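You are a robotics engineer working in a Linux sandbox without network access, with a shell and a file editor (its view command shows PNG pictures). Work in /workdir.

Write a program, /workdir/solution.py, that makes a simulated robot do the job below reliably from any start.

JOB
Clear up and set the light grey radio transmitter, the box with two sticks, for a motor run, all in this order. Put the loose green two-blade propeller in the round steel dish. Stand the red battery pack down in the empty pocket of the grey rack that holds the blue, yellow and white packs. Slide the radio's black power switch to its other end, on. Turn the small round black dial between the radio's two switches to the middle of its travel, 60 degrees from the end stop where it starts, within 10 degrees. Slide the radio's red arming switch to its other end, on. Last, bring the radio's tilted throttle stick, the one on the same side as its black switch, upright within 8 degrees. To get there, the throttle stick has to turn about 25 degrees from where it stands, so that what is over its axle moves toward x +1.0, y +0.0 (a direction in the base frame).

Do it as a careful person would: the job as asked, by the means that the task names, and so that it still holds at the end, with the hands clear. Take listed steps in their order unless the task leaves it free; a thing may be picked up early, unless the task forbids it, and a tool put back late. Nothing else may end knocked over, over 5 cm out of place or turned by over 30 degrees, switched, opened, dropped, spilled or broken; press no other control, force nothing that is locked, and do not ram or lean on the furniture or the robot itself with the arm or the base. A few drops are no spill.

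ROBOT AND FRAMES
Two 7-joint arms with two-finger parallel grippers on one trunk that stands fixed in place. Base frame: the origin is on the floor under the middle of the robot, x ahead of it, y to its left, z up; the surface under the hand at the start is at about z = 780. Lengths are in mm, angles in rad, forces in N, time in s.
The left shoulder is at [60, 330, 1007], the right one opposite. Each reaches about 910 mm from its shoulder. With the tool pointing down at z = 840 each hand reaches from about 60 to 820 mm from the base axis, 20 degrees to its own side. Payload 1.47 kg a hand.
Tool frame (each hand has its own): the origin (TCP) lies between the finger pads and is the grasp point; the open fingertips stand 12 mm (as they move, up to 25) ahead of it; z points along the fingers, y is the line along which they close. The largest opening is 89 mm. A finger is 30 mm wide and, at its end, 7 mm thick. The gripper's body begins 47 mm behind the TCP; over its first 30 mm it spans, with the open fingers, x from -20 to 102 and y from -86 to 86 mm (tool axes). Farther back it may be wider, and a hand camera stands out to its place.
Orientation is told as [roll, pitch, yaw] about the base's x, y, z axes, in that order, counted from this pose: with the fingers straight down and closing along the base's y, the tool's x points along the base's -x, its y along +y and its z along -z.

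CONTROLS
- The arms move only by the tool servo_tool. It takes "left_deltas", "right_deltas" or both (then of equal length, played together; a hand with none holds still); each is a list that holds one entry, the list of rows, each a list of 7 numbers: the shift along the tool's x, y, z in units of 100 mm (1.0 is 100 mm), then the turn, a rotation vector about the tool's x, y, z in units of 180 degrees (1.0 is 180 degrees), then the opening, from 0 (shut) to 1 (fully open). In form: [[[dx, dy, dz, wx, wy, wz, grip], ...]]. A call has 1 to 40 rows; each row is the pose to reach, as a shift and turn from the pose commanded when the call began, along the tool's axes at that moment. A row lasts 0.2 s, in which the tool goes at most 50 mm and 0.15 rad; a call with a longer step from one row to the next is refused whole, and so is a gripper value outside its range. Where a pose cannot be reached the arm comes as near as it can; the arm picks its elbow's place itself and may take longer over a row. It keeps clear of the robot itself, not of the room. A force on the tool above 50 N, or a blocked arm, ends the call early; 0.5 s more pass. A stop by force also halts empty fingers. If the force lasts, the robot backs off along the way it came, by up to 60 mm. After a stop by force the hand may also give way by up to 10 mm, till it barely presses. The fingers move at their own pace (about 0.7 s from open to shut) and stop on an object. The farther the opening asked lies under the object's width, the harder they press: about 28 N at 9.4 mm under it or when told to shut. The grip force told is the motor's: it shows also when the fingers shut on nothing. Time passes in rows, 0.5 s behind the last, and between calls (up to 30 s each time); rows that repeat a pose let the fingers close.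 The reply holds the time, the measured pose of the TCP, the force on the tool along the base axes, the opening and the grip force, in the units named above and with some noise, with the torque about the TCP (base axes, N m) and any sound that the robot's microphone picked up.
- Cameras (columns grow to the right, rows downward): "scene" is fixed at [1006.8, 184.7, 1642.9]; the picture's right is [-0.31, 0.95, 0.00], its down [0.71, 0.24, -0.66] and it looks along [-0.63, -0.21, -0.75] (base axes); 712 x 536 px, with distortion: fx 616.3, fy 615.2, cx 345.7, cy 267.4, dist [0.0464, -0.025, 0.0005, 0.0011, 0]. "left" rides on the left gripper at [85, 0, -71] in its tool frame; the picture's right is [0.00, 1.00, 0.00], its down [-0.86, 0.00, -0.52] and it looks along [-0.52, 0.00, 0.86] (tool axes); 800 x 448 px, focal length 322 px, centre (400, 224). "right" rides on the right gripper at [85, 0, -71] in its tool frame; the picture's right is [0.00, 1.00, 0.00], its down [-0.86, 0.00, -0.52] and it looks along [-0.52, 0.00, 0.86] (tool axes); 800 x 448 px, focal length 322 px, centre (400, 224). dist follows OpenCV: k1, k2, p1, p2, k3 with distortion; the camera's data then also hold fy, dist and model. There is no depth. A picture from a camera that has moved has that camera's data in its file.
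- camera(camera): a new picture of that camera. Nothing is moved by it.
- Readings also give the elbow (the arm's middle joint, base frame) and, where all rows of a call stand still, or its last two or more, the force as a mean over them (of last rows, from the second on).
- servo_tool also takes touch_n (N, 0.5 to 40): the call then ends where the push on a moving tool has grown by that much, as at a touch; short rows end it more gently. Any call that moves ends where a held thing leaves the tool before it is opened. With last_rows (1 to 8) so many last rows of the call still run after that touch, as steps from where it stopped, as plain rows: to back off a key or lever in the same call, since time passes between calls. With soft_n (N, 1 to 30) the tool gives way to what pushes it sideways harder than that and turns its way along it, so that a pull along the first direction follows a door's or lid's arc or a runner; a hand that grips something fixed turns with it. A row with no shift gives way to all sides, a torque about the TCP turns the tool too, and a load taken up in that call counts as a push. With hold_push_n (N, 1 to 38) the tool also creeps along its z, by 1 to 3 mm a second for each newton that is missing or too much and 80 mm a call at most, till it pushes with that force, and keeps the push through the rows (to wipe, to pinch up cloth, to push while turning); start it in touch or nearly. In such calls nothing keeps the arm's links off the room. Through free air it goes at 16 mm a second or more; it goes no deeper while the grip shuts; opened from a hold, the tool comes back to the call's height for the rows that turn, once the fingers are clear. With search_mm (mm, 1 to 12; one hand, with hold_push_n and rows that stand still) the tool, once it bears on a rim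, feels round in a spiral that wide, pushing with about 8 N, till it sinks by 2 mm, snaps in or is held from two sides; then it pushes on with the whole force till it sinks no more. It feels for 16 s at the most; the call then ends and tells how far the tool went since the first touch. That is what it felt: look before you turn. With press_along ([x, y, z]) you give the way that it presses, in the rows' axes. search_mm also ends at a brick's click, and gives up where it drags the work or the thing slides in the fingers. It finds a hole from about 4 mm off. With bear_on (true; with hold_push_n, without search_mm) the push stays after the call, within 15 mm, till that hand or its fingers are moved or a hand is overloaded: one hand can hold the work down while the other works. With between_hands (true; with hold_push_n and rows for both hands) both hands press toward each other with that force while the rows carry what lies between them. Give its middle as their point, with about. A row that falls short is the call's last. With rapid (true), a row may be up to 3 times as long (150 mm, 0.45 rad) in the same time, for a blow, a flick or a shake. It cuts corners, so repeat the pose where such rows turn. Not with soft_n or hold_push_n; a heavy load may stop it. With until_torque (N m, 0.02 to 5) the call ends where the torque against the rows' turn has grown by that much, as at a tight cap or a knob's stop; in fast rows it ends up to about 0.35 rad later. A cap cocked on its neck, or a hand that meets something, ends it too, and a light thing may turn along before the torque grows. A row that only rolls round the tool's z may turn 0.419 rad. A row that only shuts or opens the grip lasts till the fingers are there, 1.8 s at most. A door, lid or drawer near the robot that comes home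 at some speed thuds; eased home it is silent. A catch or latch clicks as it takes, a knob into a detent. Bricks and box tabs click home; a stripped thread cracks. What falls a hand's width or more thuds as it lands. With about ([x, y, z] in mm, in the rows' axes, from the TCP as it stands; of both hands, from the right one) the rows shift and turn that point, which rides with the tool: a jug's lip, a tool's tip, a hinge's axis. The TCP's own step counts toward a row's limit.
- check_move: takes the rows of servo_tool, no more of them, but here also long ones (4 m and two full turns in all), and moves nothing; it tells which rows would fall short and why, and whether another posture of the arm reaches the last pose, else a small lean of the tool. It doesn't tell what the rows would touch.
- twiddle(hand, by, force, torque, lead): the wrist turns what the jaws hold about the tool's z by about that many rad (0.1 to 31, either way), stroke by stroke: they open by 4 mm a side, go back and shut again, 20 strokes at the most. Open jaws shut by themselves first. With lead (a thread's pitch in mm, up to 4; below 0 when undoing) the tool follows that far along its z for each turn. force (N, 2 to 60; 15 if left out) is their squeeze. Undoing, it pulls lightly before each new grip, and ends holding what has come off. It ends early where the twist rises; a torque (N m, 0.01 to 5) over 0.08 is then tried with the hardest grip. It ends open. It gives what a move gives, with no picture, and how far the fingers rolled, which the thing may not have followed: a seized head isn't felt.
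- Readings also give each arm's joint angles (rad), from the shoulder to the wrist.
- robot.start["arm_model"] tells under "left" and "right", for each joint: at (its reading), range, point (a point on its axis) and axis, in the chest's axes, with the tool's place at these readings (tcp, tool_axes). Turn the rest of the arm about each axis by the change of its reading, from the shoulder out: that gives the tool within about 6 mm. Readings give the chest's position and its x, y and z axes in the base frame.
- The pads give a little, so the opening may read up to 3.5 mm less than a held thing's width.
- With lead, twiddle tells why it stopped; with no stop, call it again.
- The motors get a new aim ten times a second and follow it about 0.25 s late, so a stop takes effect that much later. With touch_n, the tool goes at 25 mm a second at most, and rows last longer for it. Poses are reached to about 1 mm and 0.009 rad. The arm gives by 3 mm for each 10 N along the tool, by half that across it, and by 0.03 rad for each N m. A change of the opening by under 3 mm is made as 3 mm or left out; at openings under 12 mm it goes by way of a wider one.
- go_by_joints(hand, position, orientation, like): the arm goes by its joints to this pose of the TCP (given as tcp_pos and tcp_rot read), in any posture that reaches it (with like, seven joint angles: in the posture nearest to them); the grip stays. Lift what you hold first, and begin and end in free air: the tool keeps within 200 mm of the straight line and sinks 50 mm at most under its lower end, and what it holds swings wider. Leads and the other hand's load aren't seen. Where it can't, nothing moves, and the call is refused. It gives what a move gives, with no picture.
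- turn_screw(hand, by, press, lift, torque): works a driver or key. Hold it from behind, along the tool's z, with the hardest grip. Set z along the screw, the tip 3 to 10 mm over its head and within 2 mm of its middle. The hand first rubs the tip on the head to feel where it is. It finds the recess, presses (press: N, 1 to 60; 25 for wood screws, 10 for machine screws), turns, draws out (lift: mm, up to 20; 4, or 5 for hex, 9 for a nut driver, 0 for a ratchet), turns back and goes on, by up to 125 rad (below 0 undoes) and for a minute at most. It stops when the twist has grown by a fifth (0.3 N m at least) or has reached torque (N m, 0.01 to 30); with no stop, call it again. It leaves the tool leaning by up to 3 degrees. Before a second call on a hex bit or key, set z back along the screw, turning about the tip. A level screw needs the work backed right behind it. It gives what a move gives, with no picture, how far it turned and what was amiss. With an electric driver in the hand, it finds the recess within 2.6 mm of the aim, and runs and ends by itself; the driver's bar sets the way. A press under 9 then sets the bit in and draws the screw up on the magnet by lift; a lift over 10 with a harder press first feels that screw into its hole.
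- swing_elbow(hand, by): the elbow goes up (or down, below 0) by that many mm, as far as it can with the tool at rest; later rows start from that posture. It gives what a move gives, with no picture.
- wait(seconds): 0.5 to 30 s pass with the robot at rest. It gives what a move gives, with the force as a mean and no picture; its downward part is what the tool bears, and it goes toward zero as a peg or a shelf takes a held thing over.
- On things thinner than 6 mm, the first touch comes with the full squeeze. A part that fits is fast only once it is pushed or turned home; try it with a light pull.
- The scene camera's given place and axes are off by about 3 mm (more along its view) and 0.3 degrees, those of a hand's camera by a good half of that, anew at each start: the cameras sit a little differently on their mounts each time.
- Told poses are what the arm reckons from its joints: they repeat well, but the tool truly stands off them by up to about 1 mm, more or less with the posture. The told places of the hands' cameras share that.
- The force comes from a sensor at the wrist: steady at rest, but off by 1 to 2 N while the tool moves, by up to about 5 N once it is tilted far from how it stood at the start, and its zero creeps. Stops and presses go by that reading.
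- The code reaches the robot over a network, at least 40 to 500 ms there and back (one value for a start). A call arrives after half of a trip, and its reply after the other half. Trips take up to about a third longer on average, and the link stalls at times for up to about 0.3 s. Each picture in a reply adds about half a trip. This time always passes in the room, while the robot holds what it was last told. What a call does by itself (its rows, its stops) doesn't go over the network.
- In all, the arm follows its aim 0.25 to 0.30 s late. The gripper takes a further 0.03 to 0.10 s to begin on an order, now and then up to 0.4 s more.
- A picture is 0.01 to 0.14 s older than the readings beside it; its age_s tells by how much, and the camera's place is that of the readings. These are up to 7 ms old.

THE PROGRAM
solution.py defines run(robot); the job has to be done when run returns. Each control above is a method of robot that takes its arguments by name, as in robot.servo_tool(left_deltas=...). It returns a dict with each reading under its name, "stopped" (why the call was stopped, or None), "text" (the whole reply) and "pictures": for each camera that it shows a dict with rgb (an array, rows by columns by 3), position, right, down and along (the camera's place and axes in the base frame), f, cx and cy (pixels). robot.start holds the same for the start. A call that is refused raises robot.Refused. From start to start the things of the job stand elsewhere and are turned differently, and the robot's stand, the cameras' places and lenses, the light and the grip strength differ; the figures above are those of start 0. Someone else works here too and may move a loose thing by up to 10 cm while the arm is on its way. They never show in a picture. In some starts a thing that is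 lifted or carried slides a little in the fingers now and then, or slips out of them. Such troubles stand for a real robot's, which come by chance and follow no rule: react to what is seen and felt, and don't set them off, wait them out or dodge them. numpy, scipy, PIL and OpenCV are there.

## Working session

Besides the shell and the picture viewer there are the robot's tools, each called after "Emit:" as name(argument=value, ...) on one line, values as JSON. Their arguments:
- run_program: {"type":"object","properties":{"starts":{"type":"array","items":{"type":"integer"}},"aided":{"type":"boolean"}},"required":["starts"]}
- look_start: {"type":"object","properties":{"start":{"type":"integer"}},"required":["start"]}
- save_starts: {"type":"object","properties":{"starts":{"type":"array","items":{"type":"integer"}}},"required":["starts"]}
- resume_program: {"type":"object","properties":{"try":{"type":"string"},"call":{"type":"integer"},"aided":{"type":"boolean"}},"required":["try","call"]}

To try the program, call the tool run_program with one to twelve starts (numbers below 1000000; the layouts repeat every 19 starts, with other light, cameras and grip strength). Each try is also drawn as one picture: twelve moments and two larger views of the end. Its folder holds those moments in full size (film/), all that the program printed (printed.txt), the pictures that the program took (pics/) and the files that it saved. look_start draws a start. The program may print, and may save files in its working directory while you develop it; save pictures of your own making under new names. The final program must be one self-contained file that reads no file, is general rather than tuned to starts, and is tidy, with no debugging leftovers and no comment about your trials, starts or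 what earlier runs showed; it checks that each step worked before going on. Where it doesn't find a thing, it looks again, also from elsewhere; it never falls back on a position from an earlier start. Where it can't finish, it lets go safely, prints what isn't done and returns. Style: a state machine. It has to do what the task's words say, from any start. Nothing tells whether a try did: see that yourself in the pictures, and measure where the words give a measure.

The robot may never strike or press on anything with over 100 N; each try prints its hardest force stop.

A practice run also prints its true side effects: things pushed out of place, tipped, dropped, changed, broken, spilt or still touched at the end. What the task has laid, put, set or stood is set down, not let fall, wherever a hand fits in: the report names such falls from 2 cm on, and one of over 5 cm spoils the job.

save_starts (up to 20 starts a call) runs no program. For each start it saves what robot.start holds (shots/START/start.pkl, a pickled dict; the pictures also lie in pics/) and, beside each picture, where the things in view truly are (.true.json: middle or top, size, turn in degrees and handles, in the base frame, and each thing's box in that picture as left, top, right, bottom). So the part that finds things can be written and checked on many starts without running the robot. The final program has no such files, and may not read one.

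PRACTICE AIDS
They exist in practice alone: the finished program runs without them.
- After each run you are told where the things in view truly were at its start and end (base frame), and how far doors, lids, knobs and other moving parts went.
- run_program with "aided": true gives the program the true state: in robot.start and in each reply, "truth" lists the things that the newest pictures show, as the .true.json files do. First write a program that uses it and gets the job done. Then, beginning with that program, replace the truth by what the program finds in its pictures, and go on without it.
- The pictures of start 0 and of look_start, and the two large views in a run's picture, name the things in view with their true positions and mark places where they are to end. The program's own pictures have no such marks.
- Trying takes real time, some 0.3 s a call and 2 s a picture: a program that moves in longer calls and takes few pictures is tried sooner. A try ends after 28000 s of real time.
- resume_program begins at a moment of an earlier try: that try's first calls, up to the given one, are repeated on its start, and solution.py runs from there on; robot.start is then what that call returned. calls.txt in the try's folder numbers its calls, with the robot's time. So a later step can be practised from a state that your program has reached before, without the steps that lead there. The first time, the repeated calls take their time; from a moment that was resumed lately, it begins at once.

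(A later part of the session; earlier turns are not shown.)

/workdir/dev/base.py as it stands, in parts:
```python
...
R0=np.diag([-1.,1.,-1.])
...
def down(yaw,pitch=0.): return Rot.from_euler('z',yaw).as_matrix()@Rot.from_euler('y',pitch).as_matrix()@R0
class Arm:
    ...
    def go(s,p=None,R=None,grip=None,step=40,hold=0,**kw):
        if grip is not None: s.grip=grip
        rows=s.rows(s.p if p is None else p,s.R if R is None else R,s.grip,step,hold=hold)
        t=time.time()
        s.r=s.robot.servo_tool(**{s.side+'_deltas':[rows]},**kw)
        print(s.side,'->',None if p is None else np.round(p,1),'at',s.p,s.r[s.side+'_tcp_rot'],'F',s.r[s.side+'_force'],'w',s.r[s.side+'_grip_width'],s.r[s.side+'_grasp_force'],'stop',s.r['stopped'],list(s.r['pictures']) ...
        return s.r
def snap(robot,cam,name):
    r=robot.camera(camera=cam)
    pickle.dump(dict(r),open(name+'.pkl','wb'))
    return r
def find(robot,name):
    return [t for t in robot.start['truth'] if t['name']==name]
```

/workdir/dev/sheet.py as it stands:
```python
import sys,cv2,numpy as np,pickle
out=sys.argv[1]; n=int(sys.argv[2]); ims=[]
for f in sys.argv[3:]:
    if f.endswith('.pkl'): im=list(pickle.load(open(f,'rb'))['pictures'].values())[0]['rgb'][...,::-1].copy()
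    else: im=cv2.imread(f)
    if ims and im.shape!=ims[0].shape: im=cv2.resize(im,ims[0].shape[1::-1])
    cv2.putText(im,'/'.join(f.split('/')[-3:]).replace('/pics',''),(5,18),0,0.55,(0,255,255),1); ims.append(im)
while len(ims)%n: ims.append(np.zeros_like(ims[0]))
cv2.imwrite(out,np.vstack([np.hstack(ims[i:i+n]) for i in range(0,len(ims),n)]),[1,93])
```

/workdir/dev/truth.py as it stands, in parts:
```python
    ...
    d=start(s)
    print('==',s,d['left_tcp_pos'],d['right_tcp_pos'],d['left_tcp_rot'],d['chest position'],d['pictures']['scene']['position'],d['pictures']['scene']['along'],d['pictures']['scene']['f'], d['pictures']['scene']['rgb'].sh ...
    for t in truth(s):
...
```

View /workdir/dev/a.jpg

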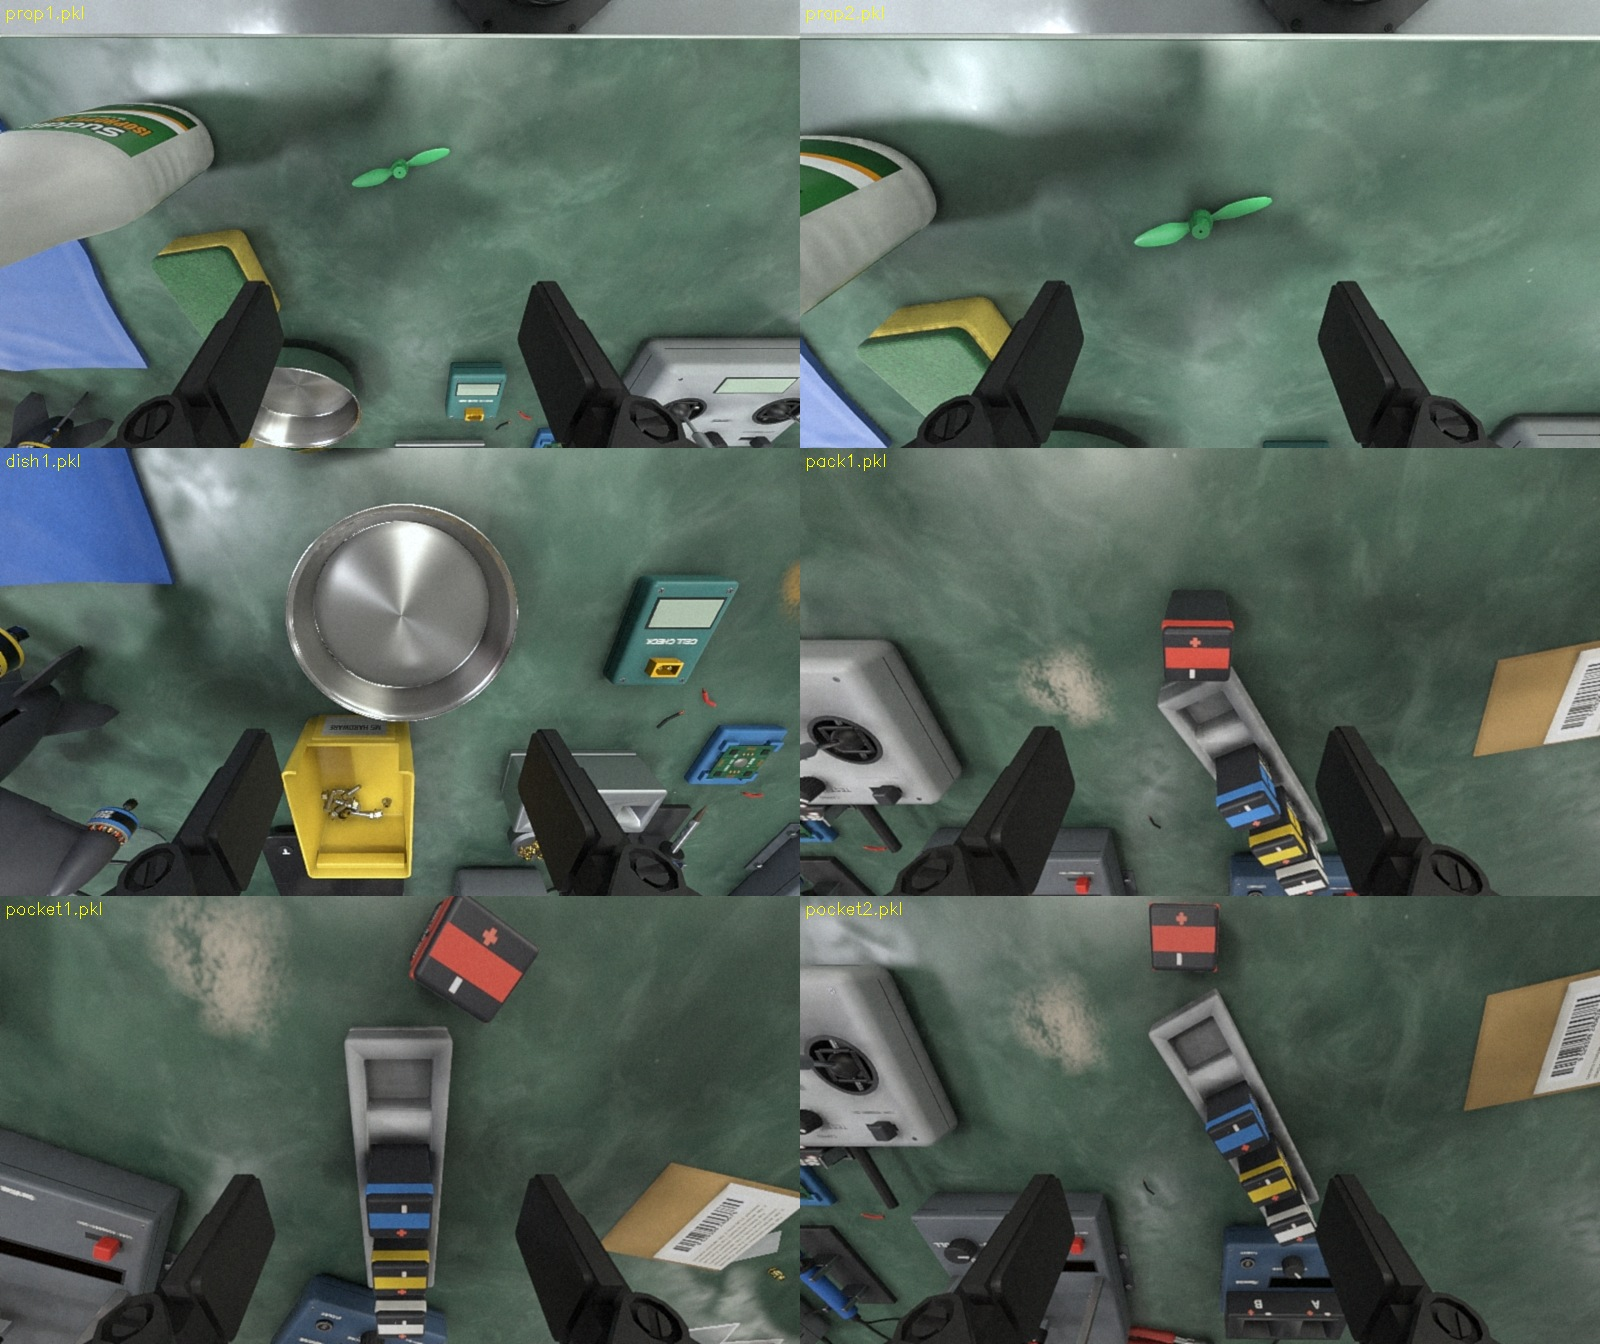

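View /workdir/dev/b.jpg

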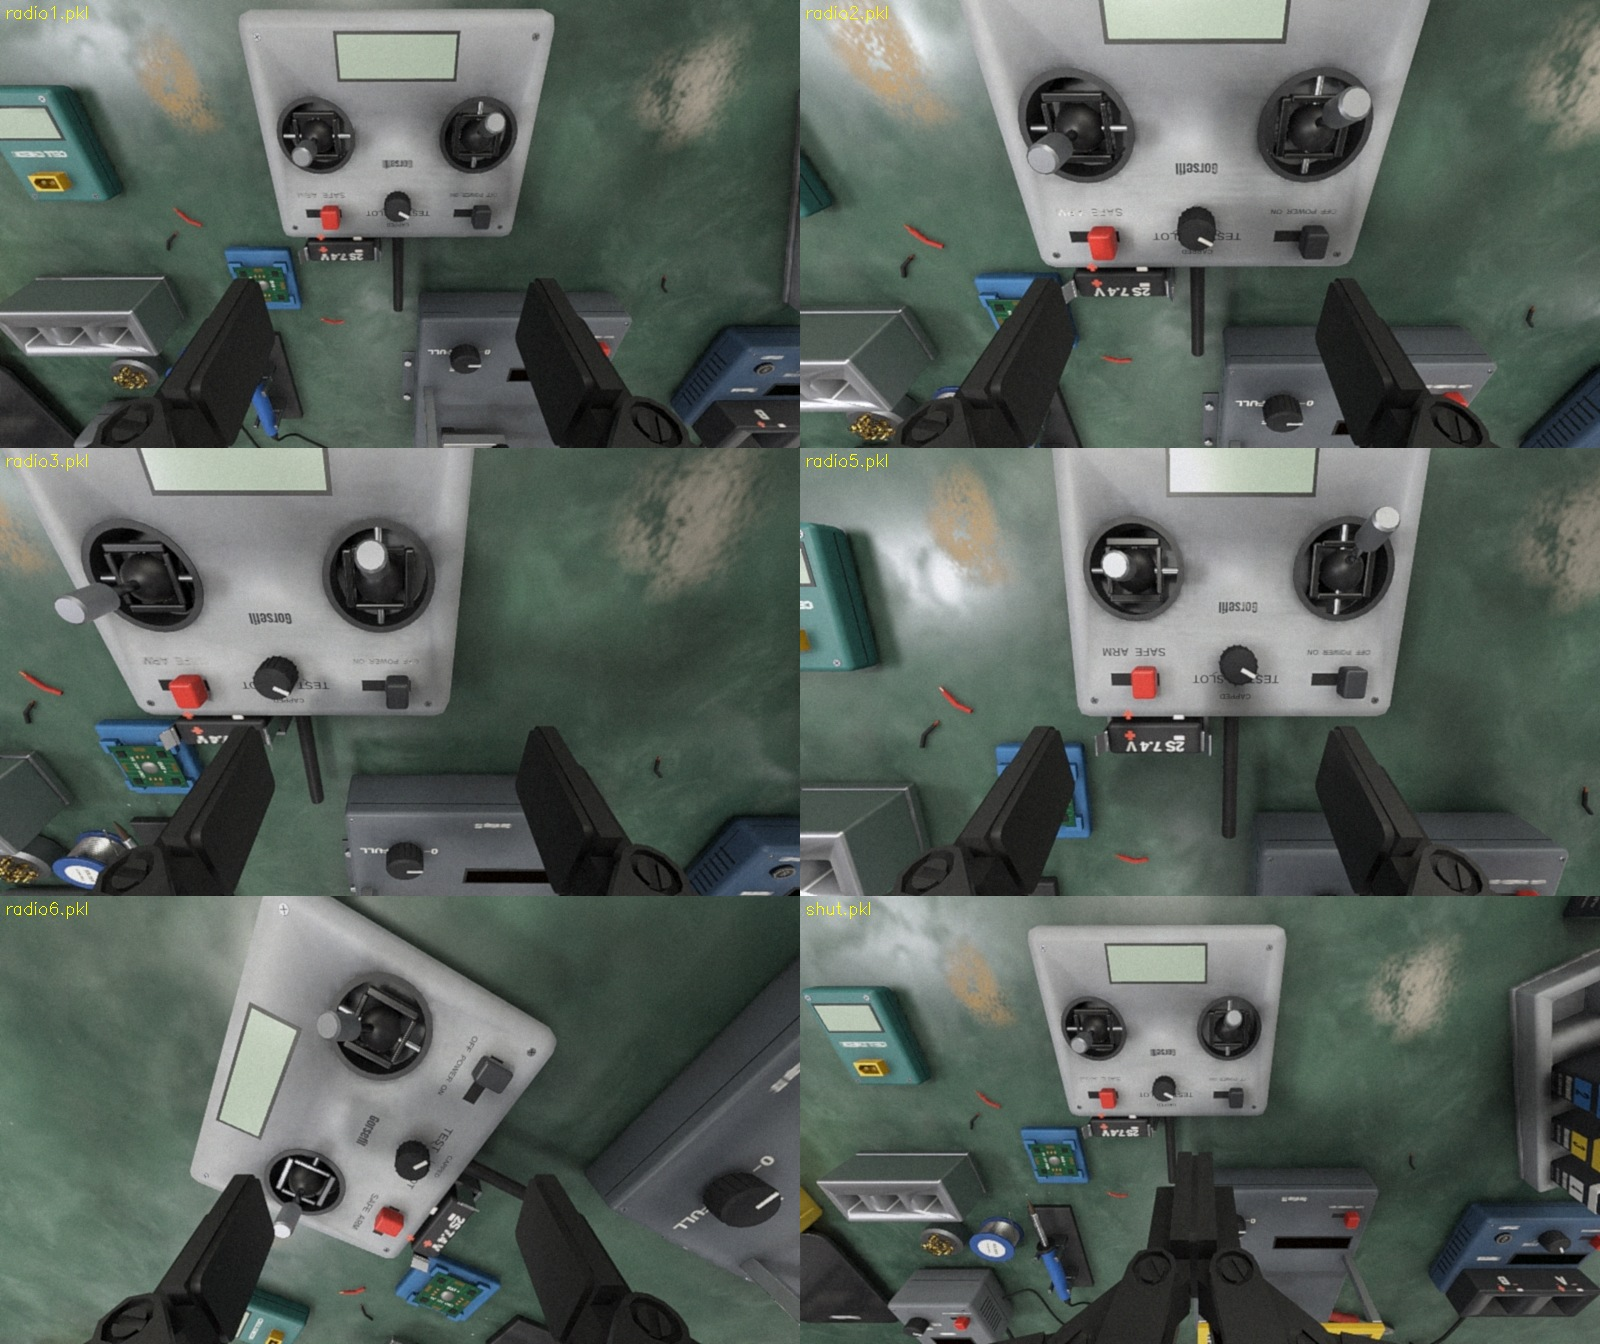

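```bash
cd /workdir; cat dev/base.py > solution.py; cat >> solution.py <<'E'
def short(r): 
    return '\n'.join(l for l in r['text'].split('\n') if not l.startswith(('left_','right_','chest','time_s')))
def chk(A,ps):
    rows=[]
    for p,R in ps:
        d=A.R.T@(np.array(p)-A.p); w=Rot.from_matrix(A.R.T@R).as_rotvec()
        rows.append([float(x) for x in [*(d/100),*(w/np.pi),1]])
    try:
        r=A.robot.check_move(**{A.side+'_deltas':[rows]}); print('CHECK',[(np.round(p),np.round(Rot.from_matrix(R@R0).as_euler('xyz'),2)) for p,R in ps],{k:v for k,v in r.items() if k not in('truth',)})
    except A.robot.Refused as e: print('REFUSED',e)
def run(robot):
    L=Arm(robot,'left'); R=Arm(robot,'right')
    dial=np.array(find(robot,'model dial')[0]['centre'])
    chk(L,[([500,300,900],down(0))])
    chk(L,[([796,314,900],down(0))])
    chk(L,[([796,314,900],down(0,-0.3))])
    chk(L,[([500,300,900],down(-1.5))])
    chk(L,[([500,300,900],down(1.5)),([500,300,900],down(3.0))])
    chk(L,[([400,-120,1150],down(0))])
    R.go([300,-350,1100],down(0),1)
    for g in (1,0.7,0.45,0.3,0.2,0.12,0):
        L.go([400,150,815],down(0),g,hold=4)
        L.go([400,150,780],down(0),g,step=1,touch_n=3); print(short(L.r))
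        r=robot.wait(seconds=0.5); print('  wait',r['left_tcp_pos'],r['left_force'],r['left_grip_width']); L.r=r
    L.go([400,150,900],down(0),0)
    # radio face and switch
    L.go([590,85,900],down(0),0)
    L.go([590,85,855],down(0),0,hold=1)
    L.go([590,85,835],down(0),0,step=1,touch_n=3); print(short(L.r))
    z=L.p[2]+3
    L.go([590,85,z],down(0),0,hold=1); snap(robot,'left','sw0')
    for y in np.arange(83,64,-1.5):
        L.go([590,y,z],down(0),0,hold=2); s=short(L.r)
        if 'allow' not in s or s.count('\n')>1: print(s)
    snap(robot,'left','sw1')
    L.go([590,75,z],down(0),0)
    L.go([590,75,z+50],down(0),0); r=snap(robot,'left','sw2'); print([t for t in r['truth'] if 'radio' in t['name']])
    L.go([580,10,z+50],down(0.5),0.4,hold=2)
    L.go([580,10,z+1],down(0.5),0.4,hold=1); snap(robot,'left','d0')
    L.go([580,10,z+1],down(0.5),0.12,hold=4); print(L.r['left_torque']); snap(robot,'left','d1')
    for a in np.linspace(0.5,0.5-np.pi/3,5)[1:]:
        L.go([580,10,z+1],down(a),hold=2); print(L.r['left_torque'],short(L.r))
    L.go(None,None,0.4,hold=3)
    L.go([580,10,z+50],None,0.4); r=snap(robot,'left','d2'); print([t for t in r['truth'] if 'dial' in t['name']])
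    L.go([590,-23,z+50],down(0),0,hold=2)
    L.go([590,-23,z],down(0),0,hold=1)
    L.go([590,-45,z],down(0),0,step=1,touch_n=8); print(short(L.r))
    L.go([590,-30,z],down(0),0)
    L.go([590,-30,z+60],down(0),0)
    L.go([500,62,z+60],down(np.pi/2),0)
    L.go([500,62,868],down(np.pi/2),0,hold=1); snap(robot,'left','t0')
    for x in np.arange(503,523,3):
        L.go([x,62,868],down(np.pi/2),0,hold=2)
    r=snap(robot,'left','t1'); print([t for t in r['truth'] if 'throttle' in t['name']])
    L.go([510,62,868],down(np.pi/2),0)
    L.go([510,62,920],down(np.pi/2),1)
    L.go([570,30,930],down(0),1,hold=1);r=snap(robot,'left','t2')
E
```

```text
(no output)
```

Emit:
run_program(starts=[0], aided=true)

```text
start 0: the program ran to its end; ended at 117 s after 83 calls; force stops 1, the hardest at 53 N; side effects: none; picture: runs/003_start0/film.png
truly, at the start (base frame, mm): two-blade test propeller middle [280.0, -336.0, 786.0], turned -67.0 degrees; dish top [535.0, -450.0, 794.0], turned -90.0 degrees; flight pack middle [445.0, 331.0, 816.0], turned 179.0 degrees; first rack pocket top [522.0, 340.0, 786.0], turned 29.0 degrees; radio power switch middle [590.0, 70.0, 828.0], slid to 0.0 (shut 0.0, open 12.0); model dial middle [580.0, 10.0, 830.0], turned to -60.0 degrees (shut -60.0, open 60.0); arming switch middle [590.0, -38.0, 828.0], slid to 0.0 (shut 0.0, open 12.0); throttle stick middle [521.0, 62.0, 846.0], turned to -25.0 degrees (shut -25.0, open 25.0); yaw gimbal middle [534.0, 62.0, 818.0], turned to 0.0 degrees (shut -25.0, open 25.0); roll stick middle [534.0, -42.0, 849.0], turned to 0.0 degrees (shut -25.0, open 25.0); pitch gimbal middle [534.0, -42.0, 818.0], turned to -0.0 degrees (shut -25.0, open 25.0); flight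 pack middle [575.0, 369.0, 822.0], turned 29.0 degrees; radio transmitter middle [583.0, 10.0, 804.0], turned -90.0 degrees; alcohol spray bottle trigger middle [260.0, -469.0, 960.0], turned to -0.0 degrees (shut 0.0, open 20.0); cell checker middle [550.0, -250.0, 794.0], turned -90.0 degrees
truly, at the end (base frame, mm): two-blade test propeller middle [280.0, -336.0, 786.0], turned -67.0 degrees; dish top [535.0, -450.0, 794.0], turned -90.0 degrees; flight pack middle [445.0, 331.0, 816.0], turned 179.0 degrees; first rack pocket top [522.0, 340.0, 786.0], turned 29.0 degrees; radio power switch middle [590.0, 53.0, 828.0], slid to 12.0 (shut 0.0, open 12.0); model dial middle [579.0, 5.0, 830.0], turned to 0.0 degrees (shut -60.0, open 60.0); arming switch middle [588.0, -55.0, 828.0], slid to 12.0 (shut 0.0, open 12.0); throttle stick middle [540.0, 58.0, 848.0], turned to 12.1 degrees (shut -25.0, open 25.0); roll stick middle [532.0, -46.0, 849.0], turned to -0.0 degrees (shut -25.0, open 25.0); yaw gimbal middle [534.0, 58.0, 818.0], turned to -0.4 degrees (shut -25.0, open 25.0); radio transmitter middle [582.0, 5.0, 804.0], turned -91.0 degrees; pitch gimbal middle [532.0, -46.0, 818.0], turned to 0.0 degrees (shut -25.0, open 25.0); radio battery middle [625.0, -41.0, 803.0], turned -91.0 degrees; alcohol spray bottle trigger middle [260.0, -469.0, 960.0], turned to -0.0 degrees (shut 0.0, open 20.0); stand throttle dial middle [750.0, 75.0, 828.0], turned to -90.0 degrees (shut -90.0, open 90.0); power board middle [685.0, -120.0, 794.0], turned 0.0 degrees
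truly, parts that move: radio power switch slides from 0 (shut) to 12 (open) mm: 0 at the start, 0 to 12 on the way, 12 at the end; model dial turns from -60 (shut) to 60 (open) degrees: -60 at the start, -60 to 0.9 on the way, 0 at the end; arming switch slides from 0 (shut) to 12 (open) mm: 0 at the start, 0 to 12 on the way, 12 at the end; throttle stick turns from -25 (shut) to 25 (open) degrees: -25 at the start, -25 to 12.1 on the way, 12.1 at the end; yaw gimbal turns from -25 (shut) to 25 (open) degrees: 0 at the start, -7.5 to 3.7 on the way, -0.4 at the end; roll stick turns from -25 (shut) to 25 (open) degrees: 0 at the start, -0.3 to 0.1 on the way, -0 at the end; pitch gimbal turns from -25 (shut) to 25 (open) degrees: -0 at the start, -0 to 0.2 on the way, 0 at the end; alcohol spray bottle trigger turns from 0 (shut) to 20 (open) degrees: -0 at the start, -0 to -0 on the way, -0 at the end
t [591.  -41.9 852.6] [0.007, -0.002, 0.005] F [0.3, 4.9, 1.3] w 0.0 22.3 stop None [] t 96.4 2.7
left joints allow a turn about the tool's z of: [0.698, -5.934]
heard: click
left -> [590.  -30.  852.7] at [588.5 -33.4 852.3] [-0.007, 0.002, -0.004] F [0.2, 0.9, -0.3] w 0.0 22.4 stop None [] t 97.3 0.9
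left -> [590.  -30.  912.7] at [590.1 -29.5 912.6] [-0.002, -0.002, -0.002] F [-0.1, 0.6, -0.3] w 0.0 22.9 stop None [] t 98.3 0.6
left -> [500.   62.  912.7] at [499.8  62.1 913.5] [-0.002, -0.002, 1.578] F [-0.1, 0.6, 0.4] w 0.0 22.1 stop None [] t 101.5 1.6
left -> [500  62 868] at [500.3  61.  870.5] [-0.005, 0.0, 1.569] F [-2.1, 1.1, 6.1] w 0.0 22.3 stop None [] t 102.7 0.8
left -> [503  62 868] at [502.3  61.2 871.4] [0.004, 0.004, 1.566] F [-6.3, 0.9, 11.7] w 0.0 22.2 stop None [] t 104.1 0.8
left -> [506  62 868] at [506.4  59.8 873.2] [-0.009, 0.004, 1.569] F [-7.5, 1.1, 19.1] w 0.0 22.8 stop None [] t 105.3 0.9
left -> [509  62 868] at [512.1  62.3 874.6] [-0.014, 0.003, 1.579] F [-6.9, 2.6, 28.0] w 0.0 22.7 stop None [] t 106.5 0.8
left -> [512  62 868] at [514.1  58.6 875.2] [-0.012, 0.009, 1.565] F [-6.1, 0.6, 35.9] w 0.0 22.4 stop None [] t 107.7 0.8
left -> [515  62 868] at [520.5  66.2 875.1] [-0.014, 0.003, 1.574] F [-3.2, 6.8, 46.0] w 0.0 22.4 stop None [] t 108.9 0.8
left -> [518  62 868] at [523.2  63.9 876. ] [-0.023, 0.007, 1.576] F [0.8, 0.0, 3.4] w 0.0 0.1 stop stopped in row 2 (left hand): the force on the tool passed its limit at 53 N (the readings are from after the stop); the commanded pose is now the measured one [] t 109.9 1.0
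left -> [521  62 868] at [523.4  61.6 876.1] [-0.01, 0.003, 1.571] F [-0.3, 1.4, 13.4] w 0.0 0.0 stop None [] t 111.1 0.8
[{'name': 'throttle stick', 'centre': [539.0, 59.0, 848.0], 'handles': [[539.0, 59.0, 852.0]], 'moves': 'turns', 'axis': [0.02, 1.0, -0.02], 'pivot': [534.0, 58.0, 818.0], 'now': 8.7, 'shut_open': [-25.0, 25.0]}, {'name': 'stand throttle dial', 'centre': [750.0, 75.0, 828.0], 'handles': [[750.0, 75.0, 830.0]], 'moves': 'turns', 'axis': [0.0, 0.0, -1.0], 'pivot': [750.0, 75.0, 820.0], 'now': -90.0, 'shut_open': [-90.0, 90.0]}]
left -> [510  62 868] at [508.1  58.7 873.6] [-0.005, 0.007, 1.569] F [-7.1, 0.6, 23.9] w 0.0 0.0 stop None [] t 112.1 0.7
left -> [510  62 920] at [509.5  65.5 904.7] [0.024, -0.012, 1.573] F [-0.5, 0.6, -0.1] w 88.7 0.0 stop None [] t 113.1 0.7
left -> [570  30 930] at [570.4  30.  930.1] [0.0, 0.002, -0.002] F [0.0, 0.6, 0.0] w 88.7 0.0 stop None [] t 116.5 1.3
```

```bash
cd /workdir; cat $(ls -d runs/* | tail -1)/printed.txt | grep -v 'joints allow' | cut -c1-700
```

```text
CHECK [(array([500, 300, 900]), array([0., 0., 0.]))] {'stopped': None, 'text': 'every row is in reach', 'every row is in reach': '', 'pictures': {}}
CHECK [(array([796, 314, 900]), array([0., 0., 0.]))] {'stopped': None, 'text': 'left hand would fall short: row 1 (row 1: joint 7 at its end (1 is at the shoulder); short by 34.0 mm and 0.0 rad; no clear posture reaches the last pose from here; it does with the tool turned by [0.367, -0.367, 0.0] rad about the base axes)', 'left hand would fall short': 'row 1 (row 1: joint 7 at its end (1 is at the shoulder); short by 34.0 mm and 0.0 rad; no clear posture reaches the last pose from here; it does with the tool turned by [0.367, -0.367, 0.0] rad about the base axes)', 'pictures': {}}
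CHECK [(array([796, 314, 900]), array([ 0. , -0.3,  0. ]))] {'stopped': None, 'text': 'every row is in reach', 'every row is in reach': '', 'pictures': {}}
CHECK [(array([500, 300, 900]), array([ 0. ,  0. , -1.5]))] {'stopped': None, 'text': 'left hand would fall short: row 1 (row 1: joint 2, 7 at its end (1 is at the shoulder); short by 72.0 mm and 0.384 rad; another posture of the arm reaches the last pose)', 'left hand would fall short': 'row 1 (row 1: joint 2, 7 at its end (1 is at the shoulder); short by 72.0 mm and 0.384 rad; another posture of the arm reaches the last pose)', 'pictures': {}}
CHECK [(array([500, 300, 900]), array([0. , 0. , 1.5])), (array([500, 300, 900]), array([0., 0., 3.]))] {'stopped': None, 'text': 'every row is in reach', 'every row is in reach': '', 'pictures': {}}
CHECK [(array([ 400, -120, 1150]), array([0., 0., 0.]))] {'stopped': None, 'text': 'left hand would fall short: row 1 (row 1: the arm would meet the other arm; short by 90.0 mm and 0.0 rad; no clear posture reaches the last pose from here; it does with the tool turned by [-0.524, 0.0, 0.0] rad about the base axes)', 'left hand would fall short': 'row 1 (row 1: the arm would meet the other arm; short by 90.0 mm and 0.0 rad; no clear posture reaches the last pose from here; it does with the tool turned by [-0.524, 0.0, 0.0] rad about the base axes)', 'pictures': {}}
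right -> [ 300 -350 1100] at [ 299.9 -349.7 1099.2] [0.0, 0.0, 0.0] F [0.0, 0.0, 0.1] w 88.7 0.0 stop None [] t 2.5 1.1
left -> [400 150 815] at [399.6 150.2 814.7] [0.002, 0.0, 0.002] F [-0.3, 0.0, 0.2] w 88.7 0.2 stop None [] t 5.6 1.3
left -> [400 150 780] at [400.5 149.8 792. ] [0.002, 0.0, 0.002] F [0.0, 0.4, 0.6] w 88.7 0.0 stop stopped in row 25 (left hand): the force on the tool changed by as much as was asked; the commanded pose now lies on the row's line, as far along as the tool got [] t 11.2 2.6
stopped in row 25 (left hand): the force on the tool changed by as much as was asked; the commanded pose now lies on the row's line, as far along as the tool got
  wait [400.5, 149.7, 792.0] [-0.1, 0.2, 0.6] 88.7
left -> [400 150 815] at [399.3 150.3 814.8] [0.002, 0.0, 0.002] F [-0.5, -0.3, 0.0] w 62.1 0.0 stop None [] t 13.9 0.7
left -> [400 150 780] at [399.7 150.  800.6] [-0.006, -0.002, -0.007] F [-0.5, 0.2, 0.7] w 62.1 0.5 stop stopped in row 16 (left hand): the force on the tool changed by as much as was asked; the commanded pose now lies on the row's line, as far along as the tool got [] t 17.7 1.3
stopped in row 16 (left hand): the force on the tool changed by as much as was asked; the commanded pose now lies on the row's line, as far along as the tool got
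  wait [399.9, 149.9, 800.6] [-0.4, 0.2, 0.4] 62.1
left -> [400 150 815] at [399.7 149.8 815.3] [0.005, 0.002, 0.003] F [-0.2, 0.2, -0.1] w 40.0 0.1 stop None [] t 20.4 0.6
left -> [400 150 780] at [400.3 149.4 804.1] [0.005, 0.002, 0.003] F [-0.1, 0.0, 0.0] w 40.0 0.1 stop stopped in row 13 (left hand): the force on the tool changed by as much as was asked; the commanded pose now lies on the row's line, as far along as the tool got [] t 23.6 1.2
stopped in row 13 (left hand): the force on the tool changed by as much as was asked; the commanded pose now lies on the row's line, as far along as the tool got
  wait [400.3, 149.4, 804.1] [-0.4, 0.0, -0.1] 40.0
left -> [400 150 815] at [399.9 151.1 814.8] [-0.003, -0.002, 0.004] F [-0.2, 0.0, -0.2] w 27.2 0.0 stop None [] t 26.2 1.1
left -> [400 150 780] at [400.4 150.5 805. ] [-0.003, 0.0, 0.002] F [0.0, 0.2, 0.5] w 27.2 0.1 stop stopped in row 12 (left hand): the force on the tool changed by as much as was asked; the commanded pose now lies on the row's line, as far along as the tool got [] t 29.2 1.9
stopped in row 12 (left hand): the force on the tool changed by as much as was asked; the commanded pose now lies on the row's line, as far along as the tool got
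  wait [400.4, 150.5, 805.0] [0.2, 0.3, 0.2] 27.2
left -> [400 150 815] at [399.5 149.9 815. ] [-0.004, 0.0, -0.005] F [-0.5, 0.4, -0.2] w 18.0 0.1 stop None [] t 31.9 1.1
left -> [400 150 780] at [399.8 149.9 805.2] [-0.003, 0.0, -0.007] F [0.2, 0.3, 0.2] w 18.0 0.1 stop stopped in row 12 (left hand): the force on the tool changed by as much as was asked; the commanded pose now lies on the row's line, as far along as the tool got [] t 35.0 2.0
stopped in row 12 (left hand): the force on the tool changed by as much as was asked; the commanded pose now lies on the row's line, as far along as the tool got
  wait [399.7, 149.9, 805.2] [0.1, 0.3, 0.2] 18.0
left -> [400 150 815] at [400.2 150.4 814.7] [0.005, 0.002, 0.002] F [-0.4, 0.3, -0.1] w 11.2 0.1 stop None [] t 37.6 0.7
left -> [400 150 780] at [399.8 149.5 805.3] [0.005, 0.002, 0.004] F [0.0, 0.5, 0.0] w 10.9 0.0 stop stopped in row 12 (left hand): the force on the tool changed by as much as was asked; the commanded pose now lies on the row's line, as far along as the tool got [] t 40.6 1.2
stopped in row 12 (left hand): the force on the tool changed by as much as was asked; the commanded pose now lies on the row's line, as far along as the tool got
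  wait [399.9, 149.4, 805.3] [-0.1, 0.3, -0.1] 11.2
left -> [400 150 815] at [400.2 151.  814.4] [-0.003, 0.0, 0.003] F [-0.3, 0.6, 0.3] w 0.0 22.0 stop None [] t 43.3 1.0
left -> [400 150 780] at [399.4 150.3 804.4] [-0.003, 0.0, -0.007] F [-0.3, 0.0, 0.6] w 0.0 22.4 stop stopped in row 13 (left hand): the force on the tool changed by as much as was asked; the commanded pose now lies on the row's line, as far along as the tool got [] t 46.4 2.0
stopped in row 13 (left hand): the force on the tool changed by as much as was asked; the commanded pose now lies on the row's line, as far along as the tool got
  wait [399.4, 150.3, 804.4] [-0.3, -0.4, 0.4] 0.0
left -> [400 150 900] at [400.4 149.9 899.3] [0.002, -0.003, 0.004] F [-0.7, 0.9, -0.1] w 0.0 22.2 stop None [] t 48.7 1.0
left -> [590  85 900] at [590.1  84.1 899.4] [-0.004, 0.002, -0.005] F [-0.4, 0.4, 0.0] w 0.0 22.2 stop None [] t 50.7 1.4
left -> [590  85 855] at [589.9  85.5 855.5] [0.005, 0.002, 0.002] F [-0.2, 0.1, 0.1] w 0.0 22.2 stop None [] t 51.9 1.0
left -> [590  85 835] at [589.8  85.1 849.7] [0.003, 0.003, 0.002] F [-0.5, 0.4, 0.6] w 0.0 22.2 stop stopped in row 9 (left hand): the force on the tool changed by as much as was asked; the commanded pose now lies on the row's line, as far along as the tool got [] t 54.3 2.2
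stopped in row 9 (left hand): the force on the tool changed by as much as was asked; the commanded pose now lies on the row's line, as far along as the tool got
left -> [590.   85.  852.7] at [589.9  85.6 852.7] [-0.003, 0.0, 0.002] F [-0.4, 0.5, 0.0] w 0.0 22.2 stop None [] t 55.3 1.0
left -> [590.   83.  852.7] at [590.   83.3 852.6] [-0.003, 0.0, 0.004] F [0.4, 0.8, -0.3] w 0.0 22.1 stop None [] t 56.6 1.2
left -> [590.   81.5 852.7] at [590.2  81.5 852.5] [-0.002, 0.0, -0.005] F [-1.3, 2.2, 0.4] w 0.0 22.0 stop None [] t 57.8 1.0
left -> [590.   80.  852.7] at [590.3  79.8 852.5] [0.011, -0.005, -0.005] F [0.6, 1.5, -0.2] w 0.0 22.6 stop None [] t 59.0 1.6
left -> [590.   78.5 852.7] at [589.6  78.1 853.3] [0.0, 0.0, 0.004] F [-0.9, 1.8, 0.0] w 0.0 22.2 stop None [] t 60.3 0.9
left -> [590.   77.  852.7] at [589.8  77.6 853.2] [0.0, 0.0, 0.004] F [-1.2, 2.2, 0.1] w 0.0 22.0 stop None [] t 61.5 0.8
left -> [590.   75.5 852.7] at [590.   75.2 852.4] [-0.009, -0.004, -0.005] F [-0.1, 0.6, -0.2] w 0.0 22.5 stop None [] t 62.7 1.0
left -> [590.   74.  852.7] at [590.6  74.  852.3] [0.004, 0.002, 0.004] F [-0.2, 0.0, 0.1] w 0.0 22.2 stop None [] t 63.9 0.6
left -> [590.   72.5 852.7] at [589.6  72.3 853.3] [0.004, 0.002, -0.005] F [-0.1, 0.3, -0.1] w 0.0 21.9 stop None [] t 65.2 0.9
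left -> [590.   71.  852.7] at [590.   71.1 852.2] [-0.003, -0.002, 0.005] F [-0.4, 1.9, 0.2] w 0.0 21.9 stop None [] t 66.4 0.7
left -> [590.   69.5 852.7] at [590.3  70.3 852.5] [-0.002, -0.002, -0.003] F [0.1, 2.8, 0.0] w 0.0 21.8 stop None [] t 67.6 0.8
left -> [590.   68.  852.7] at [590.4  68.6 853.1] [0.002, 0.005, 0.002] F [1.0, 4.2, 0.6] w 0.0 22.2 stop None [] t 68.8 0.7
left -> [590.   66.5 852.7] at [590.5  67.2 853.5] [0.004, 0.005, 0.002] F [-0.1, 5.5, 2.0] w 0.0 21.8 stop None [] t 70.1 0.8
left -> [590.   65.  852.7] at [590.2  65.4 853. ] [0.0, -0.009, -0.004] F [1.0, 5.5, 2.0] w 0.0 22.1 stop None [] t 71.3 1.1
left -> [590.   75.  852.7] at [588.5  71.5 851.9] [-0.005, 0.007, 0.0] F [-0.2, 0.1, 0.2] w 0.0 22.2 stop None [] t 72.4 0.6
left -> [590.   75.  902.7] at [590.2  76.3 902. ] [-0.002, 0.0, 0.002] F [-0.1, 0.7, -0.3] w 0.0 22.1 stop None [] t 73.4 0.5
[{'name': 'radio power switch', 'centre': [591.0, 52.0, 828.0], 'handles': [[591.0, 52.0, 829.0]], 'moves': 'slides', 'axis': [-0.02, -1.0, 0.0], 'now': 12.0, 'shut_open': [0.0, 12.0]}, {'name': 'radio transmitter', 'centre': [583.0, 5.0, 804.0], 'size': [178.0, 234.0, 48.0], 'yaw': -91.0, 'tilt': 0, 'foot_top_z': [780.0, 828.0]}, {'name': 'radio battery', 'centre': [626.0, -41.0, 803.0], 'size': [54.0, 20.0, 34.0], 'yaw': -91.0, 'tilt': 0, 'foot_top_z': [786.0, 820.0]}]
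left -> [580.   10.  902.7] at [579.8   9.8 902.1] [-0.003, 0.0, 0.497] F [0.0, 0.6, 0.1] w 36.0 0.1 stop None [] t 75.3 0.8
left -> [580.   10.  853.7] at [580.    9.9 854. ] [0.004, -0.004, 0.498] F [-0.1, 0.3, 0.3] w 36.0 0.0 stop None [] t 76.5 0.8
left -> [580.   10.  853.7] at [580.4   9.1 854.7] [-0.002, 0.002, 0.505] F [1.1, -2.5, 1.5] w 18.0 16.6 stop None [] t 78.4 0.9
[0.02, -0.07, 0.01]
left -> [580.   10.  853.7] at [580.3   9.2 854.7] [-0.004, 0.002, 0.239] F [2.0, -3.6, 1.9] w 18.0 16.6 stop None [] t 80.2 1.6
left -> [580.   10.  853.7] at [579.9   9.5 854.7] [0.0, -0.003, -0.025] F [1.7, -3.5, 4.1] w 18.0 17.3 stop None [] t 81.8 1.3
left -> [580.   10.  853.7] at [580.    9.2 854.6] [-0.002, 0.002, -0.29] F [-0.5, -3.9, 5.8] w 18.0 16.7 stop None [] t 83.6 1.6
left -> [580.   10.  853.7] at [579.7   8.8 854.6] [0.007, -0.007, -0.548] F [1.2, -4.9, 5.8] w 18.0 16.7 stop None [] t 85.0 0.9
heard: click
left -> None at [579.7   8.7 854.7] [0.007, -0.007, -0.548] F [-0.1, 0.4, 0.1] w 35.5 0.1 stop None [] t 87.1 0.9
left -> [580.   10.  902.7] at [579.8  14.2 898.2] [0.007, 0.005, -0.548] F [0.1, 0.7, -0.2] w 35.5 0.1 stop None [] t 88.1 0.8
[{'name': 'model dial', 'centre': [578.0, 9.0, 830.0], 'handles': [[578.0, 9.0, 832.0]], 'moves': 'turns', 'axis': [0.0, 0.0, -1.0], 'pivot': [578.0, 9.0, 822.0], 'now': 0.0, 'shut_open': [-60.0, 60.0]}, {'name': 'stand throttle dial', 'centre': [750.0, 75.0, 828.0], 'handles': [[750.0, 75.0, 830.0]], 'moves': 'turns', 'axis': [0.0, 0.0, -1.0], 'pivot': [750.0, 75.0, 820.0], 'now': -90.0, 'shut_open': [-90.0, 90.0]}]
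left -> [590.  -23.  902.7] at [590.7 -23.1 902.4] [-0.004, 0.002, 0.005] F [-0.2, 0.5, 0.1] w 0.0 23.2 stop None [] t 90.2 1.0
left -> [590.  -23.  852.7] at [590.3 -23.1 853.1] [0.003, -0.002, -0.004] F [-0.2, 0.5, 0.1] w 0.0 22.5 stop None [] t 91.4 0.6
left -> [590.  -45.  852.7] at [591.  -41.9 852.6] [0.007, -0.002, 0.005] F [0.3, 4.9, 1.3] w 0.0 22.3 stop None [] t 96.4 2.7
heard: click
left -> [590.  -30.  852.7] at [588.5 -33.4 852.3] [-0.007, 0.002, -0.004] F [0.2, 0.9, -0.3] w 0.0 22.4 stop None [] t 97.3 0.9
left -> [590.  -30.  912.7] at [590.1 -29.5 912.6] [-0.002, -0.002, -0.002] F [-0.1, 0.6, -0.3] w 0.0 22.9 stop None [] t 98.3 0.6
left -> [500.   62.  912.7] at [499.8  62.1 913.5] [-0.002, -0.002, 1.578] F [-0.1, 0.6, 0.4] w 0.0 22.1 stop None [] t 101.5 1.6
left -> [500  62 868] at [500.3  61.  870.5] [-0.005, 0.0, 1.569] F [-2.1, 1.1, 6.1] w 0.0 22.3 stop None [] t 102.7 0.8
left -> [503  62 868] at [502.3  61.2 871.4] [0.004, 0.004, 1.566] F [-6.3, 0.9, 11.7] w 0.0 22.2 stop None [] t 104.1 0.8
left -> [506  62 868] at [506.4  59.8 873.2] [-0.009, 0.004, 1.569] F [-7.5, 1.1, 19.1] w 0.0 22.8 stop None [] t 105.3 0.9
left -> [509  62 868] at [512.1  62.3 874.6] [-0.014, 0.003, 1.579] F [-6.9, 2.6, 28.0] w 0.0 22.7 stop None [] t 106.5 0.8
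left -> [512  62 868] at [514.1  58.6 875.2] [-0.012, 0.009, 1.565] F [-6.1, 0.6, 35.9] w 0.0 22.4 stop None [] t 107.7 0.8
left -> [515  62 868] at [520.5  66.2 875.1] [-0.014, 0.003, 1.574] F [-3.2, 6.8, 46.0] w 0.0 22.4 stop None [] t 108.9 0.8
left -> [518  62 868] at [523.2  63.9 876. ] [-0.023, 0.007, 1.576] F [0.8, 0.0, 3.4] w 0.0 0.1 stop stopped in row 2 (left hand): the force on the tool passed its limit at 53 N (the readings are from after the stop); the commanded pose is now the measured one [] t 109.9 1.0
left -> [521  62 868] at [523.4  61.6 876.1] [-0.01, 0.003, 1.571] F [-0.3, 1.4, 13.4] w 0.0 0.0 stop None [] t 111.1 0.8
[{'name': 'throttle stick', 'centre': [539.0, 59.0, 848.0], 'handles': [[539.0, 59.0, 852.0]], 'moves': 'turns', 'axis': [0.02, 1.0, -0.02], 'pivot': [534.0, 58.0, 818.0], 'now': 8.7, 'shut_open': [-25.0, 25.0]}, {'name': 'stand throttle dial', 'centre': [750.0, 75.0, 828.0], 'handles': [[750.0, 75.0, 830.0]], 'moves': 'turns', 'axis': [0.0, 0.0, -1.0], 'pivot': [750.0, 75.0, 820.0], 'now': -90.0, 'shut_open': [-90.0, 90.0]}]
left -> [510  62 868] at [508.1  58.7 873.6] [-0.005, 0.007, 1.569] F [-7.1, 0.6, 23.9] w 0.0 0.0 stop None [] t 112.1 0.7
left -> [510  62 920] at [509.5  65.5 904.7] [0.024, -0.012, 1.573] F [-0.5, 0.6, -0.1] w 88.7 0.0 stop None [] t 113.1 0.7
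left -> [570  30 930] at [570.4  30.  930.1] [0.0, 0.002, -0.002] F [0.0, 0.6, 0.0] w 88.7 0.0 stop None [] t 116.5 1.3
```

```bash
cd /workdir; cat > dev/geo.py <<'E'
import numpy as np, cv2, pickle
def load(f):
    r=pickle.load(open(f,'rb')); return list(r['pictures'].values())[0]
def project(pic,P):
    P=np.asarray(P,float)-pic['position']
    z=P@pic['along']; x=P@pic['right']/z; y=P@pic['down']/z
    if 'dist' in pic:
        k1,k2,p1,p2,k3=pic['dist']; r=x*x+y*y; g=1+k1*r+k2*r*r+k3*r**3
        x,y=x*g+2*p1*x*y+p2*(r+2*x*x),y*g+p1*(r+2*y*y)+2*p2*x*y
    return np.stack([pic['cx']+pic['f']*x,pic['cy']+pic.get('fy',pic['f'])*y],-1)-0.5
def ortho(pic,c,z,half,res,yaw=0):
    a=np.arange(-half[0],half[0],res); b=np.arange(-half[1],half[1],res)
    A,B=np.meshgrid(a,b,indexing='ij'); cs,sn=np.cos(yaw),np.sin(yaw)
    P=np.stack([c[0]+cs*A-sn*B,c[1]+sn*A+cs*B,np.full_like(A,z)],-1)
    uv=project(pic,P).astype(np.float32)
    return cv2.remap(pic['rgb'],uv[...,0],uv[...,1],cv2.INTER_CUBIC)
def grid(im,half,res,step=10):
    im=np.ascontiguousarray(im[...,::-1])
    for ax in (0,1):
        for v in range(-int(half[ax])//step*step,int(half[ax])+1,step):
            k=int(round((v+half[ax])/res))
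            if k<0: continue
            o=im.copy()
            if ax==0: cv2.line(o,(0,k),(im.shape[1],k),(0,255,255),1); cv2.putText(im,str(v),(0,k),0,0.4,(0,255,255),1)
            else: cv2.line(o,(k,0),(k,im.shape[0]),(0,255,255),1); cv2.putText(im,str(v),(k,10),0,0.4,(0,255,255),1)
            im=cv2.addWeighted(im,0.75,o,0.25,0)
    return im
E
python3 - <<'E'
import sys; sys.path.insert(0,'dev')
from geo import *
d='runs/002_start0/'
ims=[grid(ortho(load(d+f'{n}.pkl'),(560,10),824,(125,100),0.25)[:760],(125,100),0.25) for n in('radio1','radio5')]
cv2.imwrite('dev/a.jpg',np.hstack(ims),[1,93])
E
cd runs/003_start0; python3 ../../dev/sheet.py ../../dev/b.jpg 2 sw0.pkl sw2.pkl d1.pkl d2.pkl t0.pkl t2.pkl
```

```text
(no output)
```

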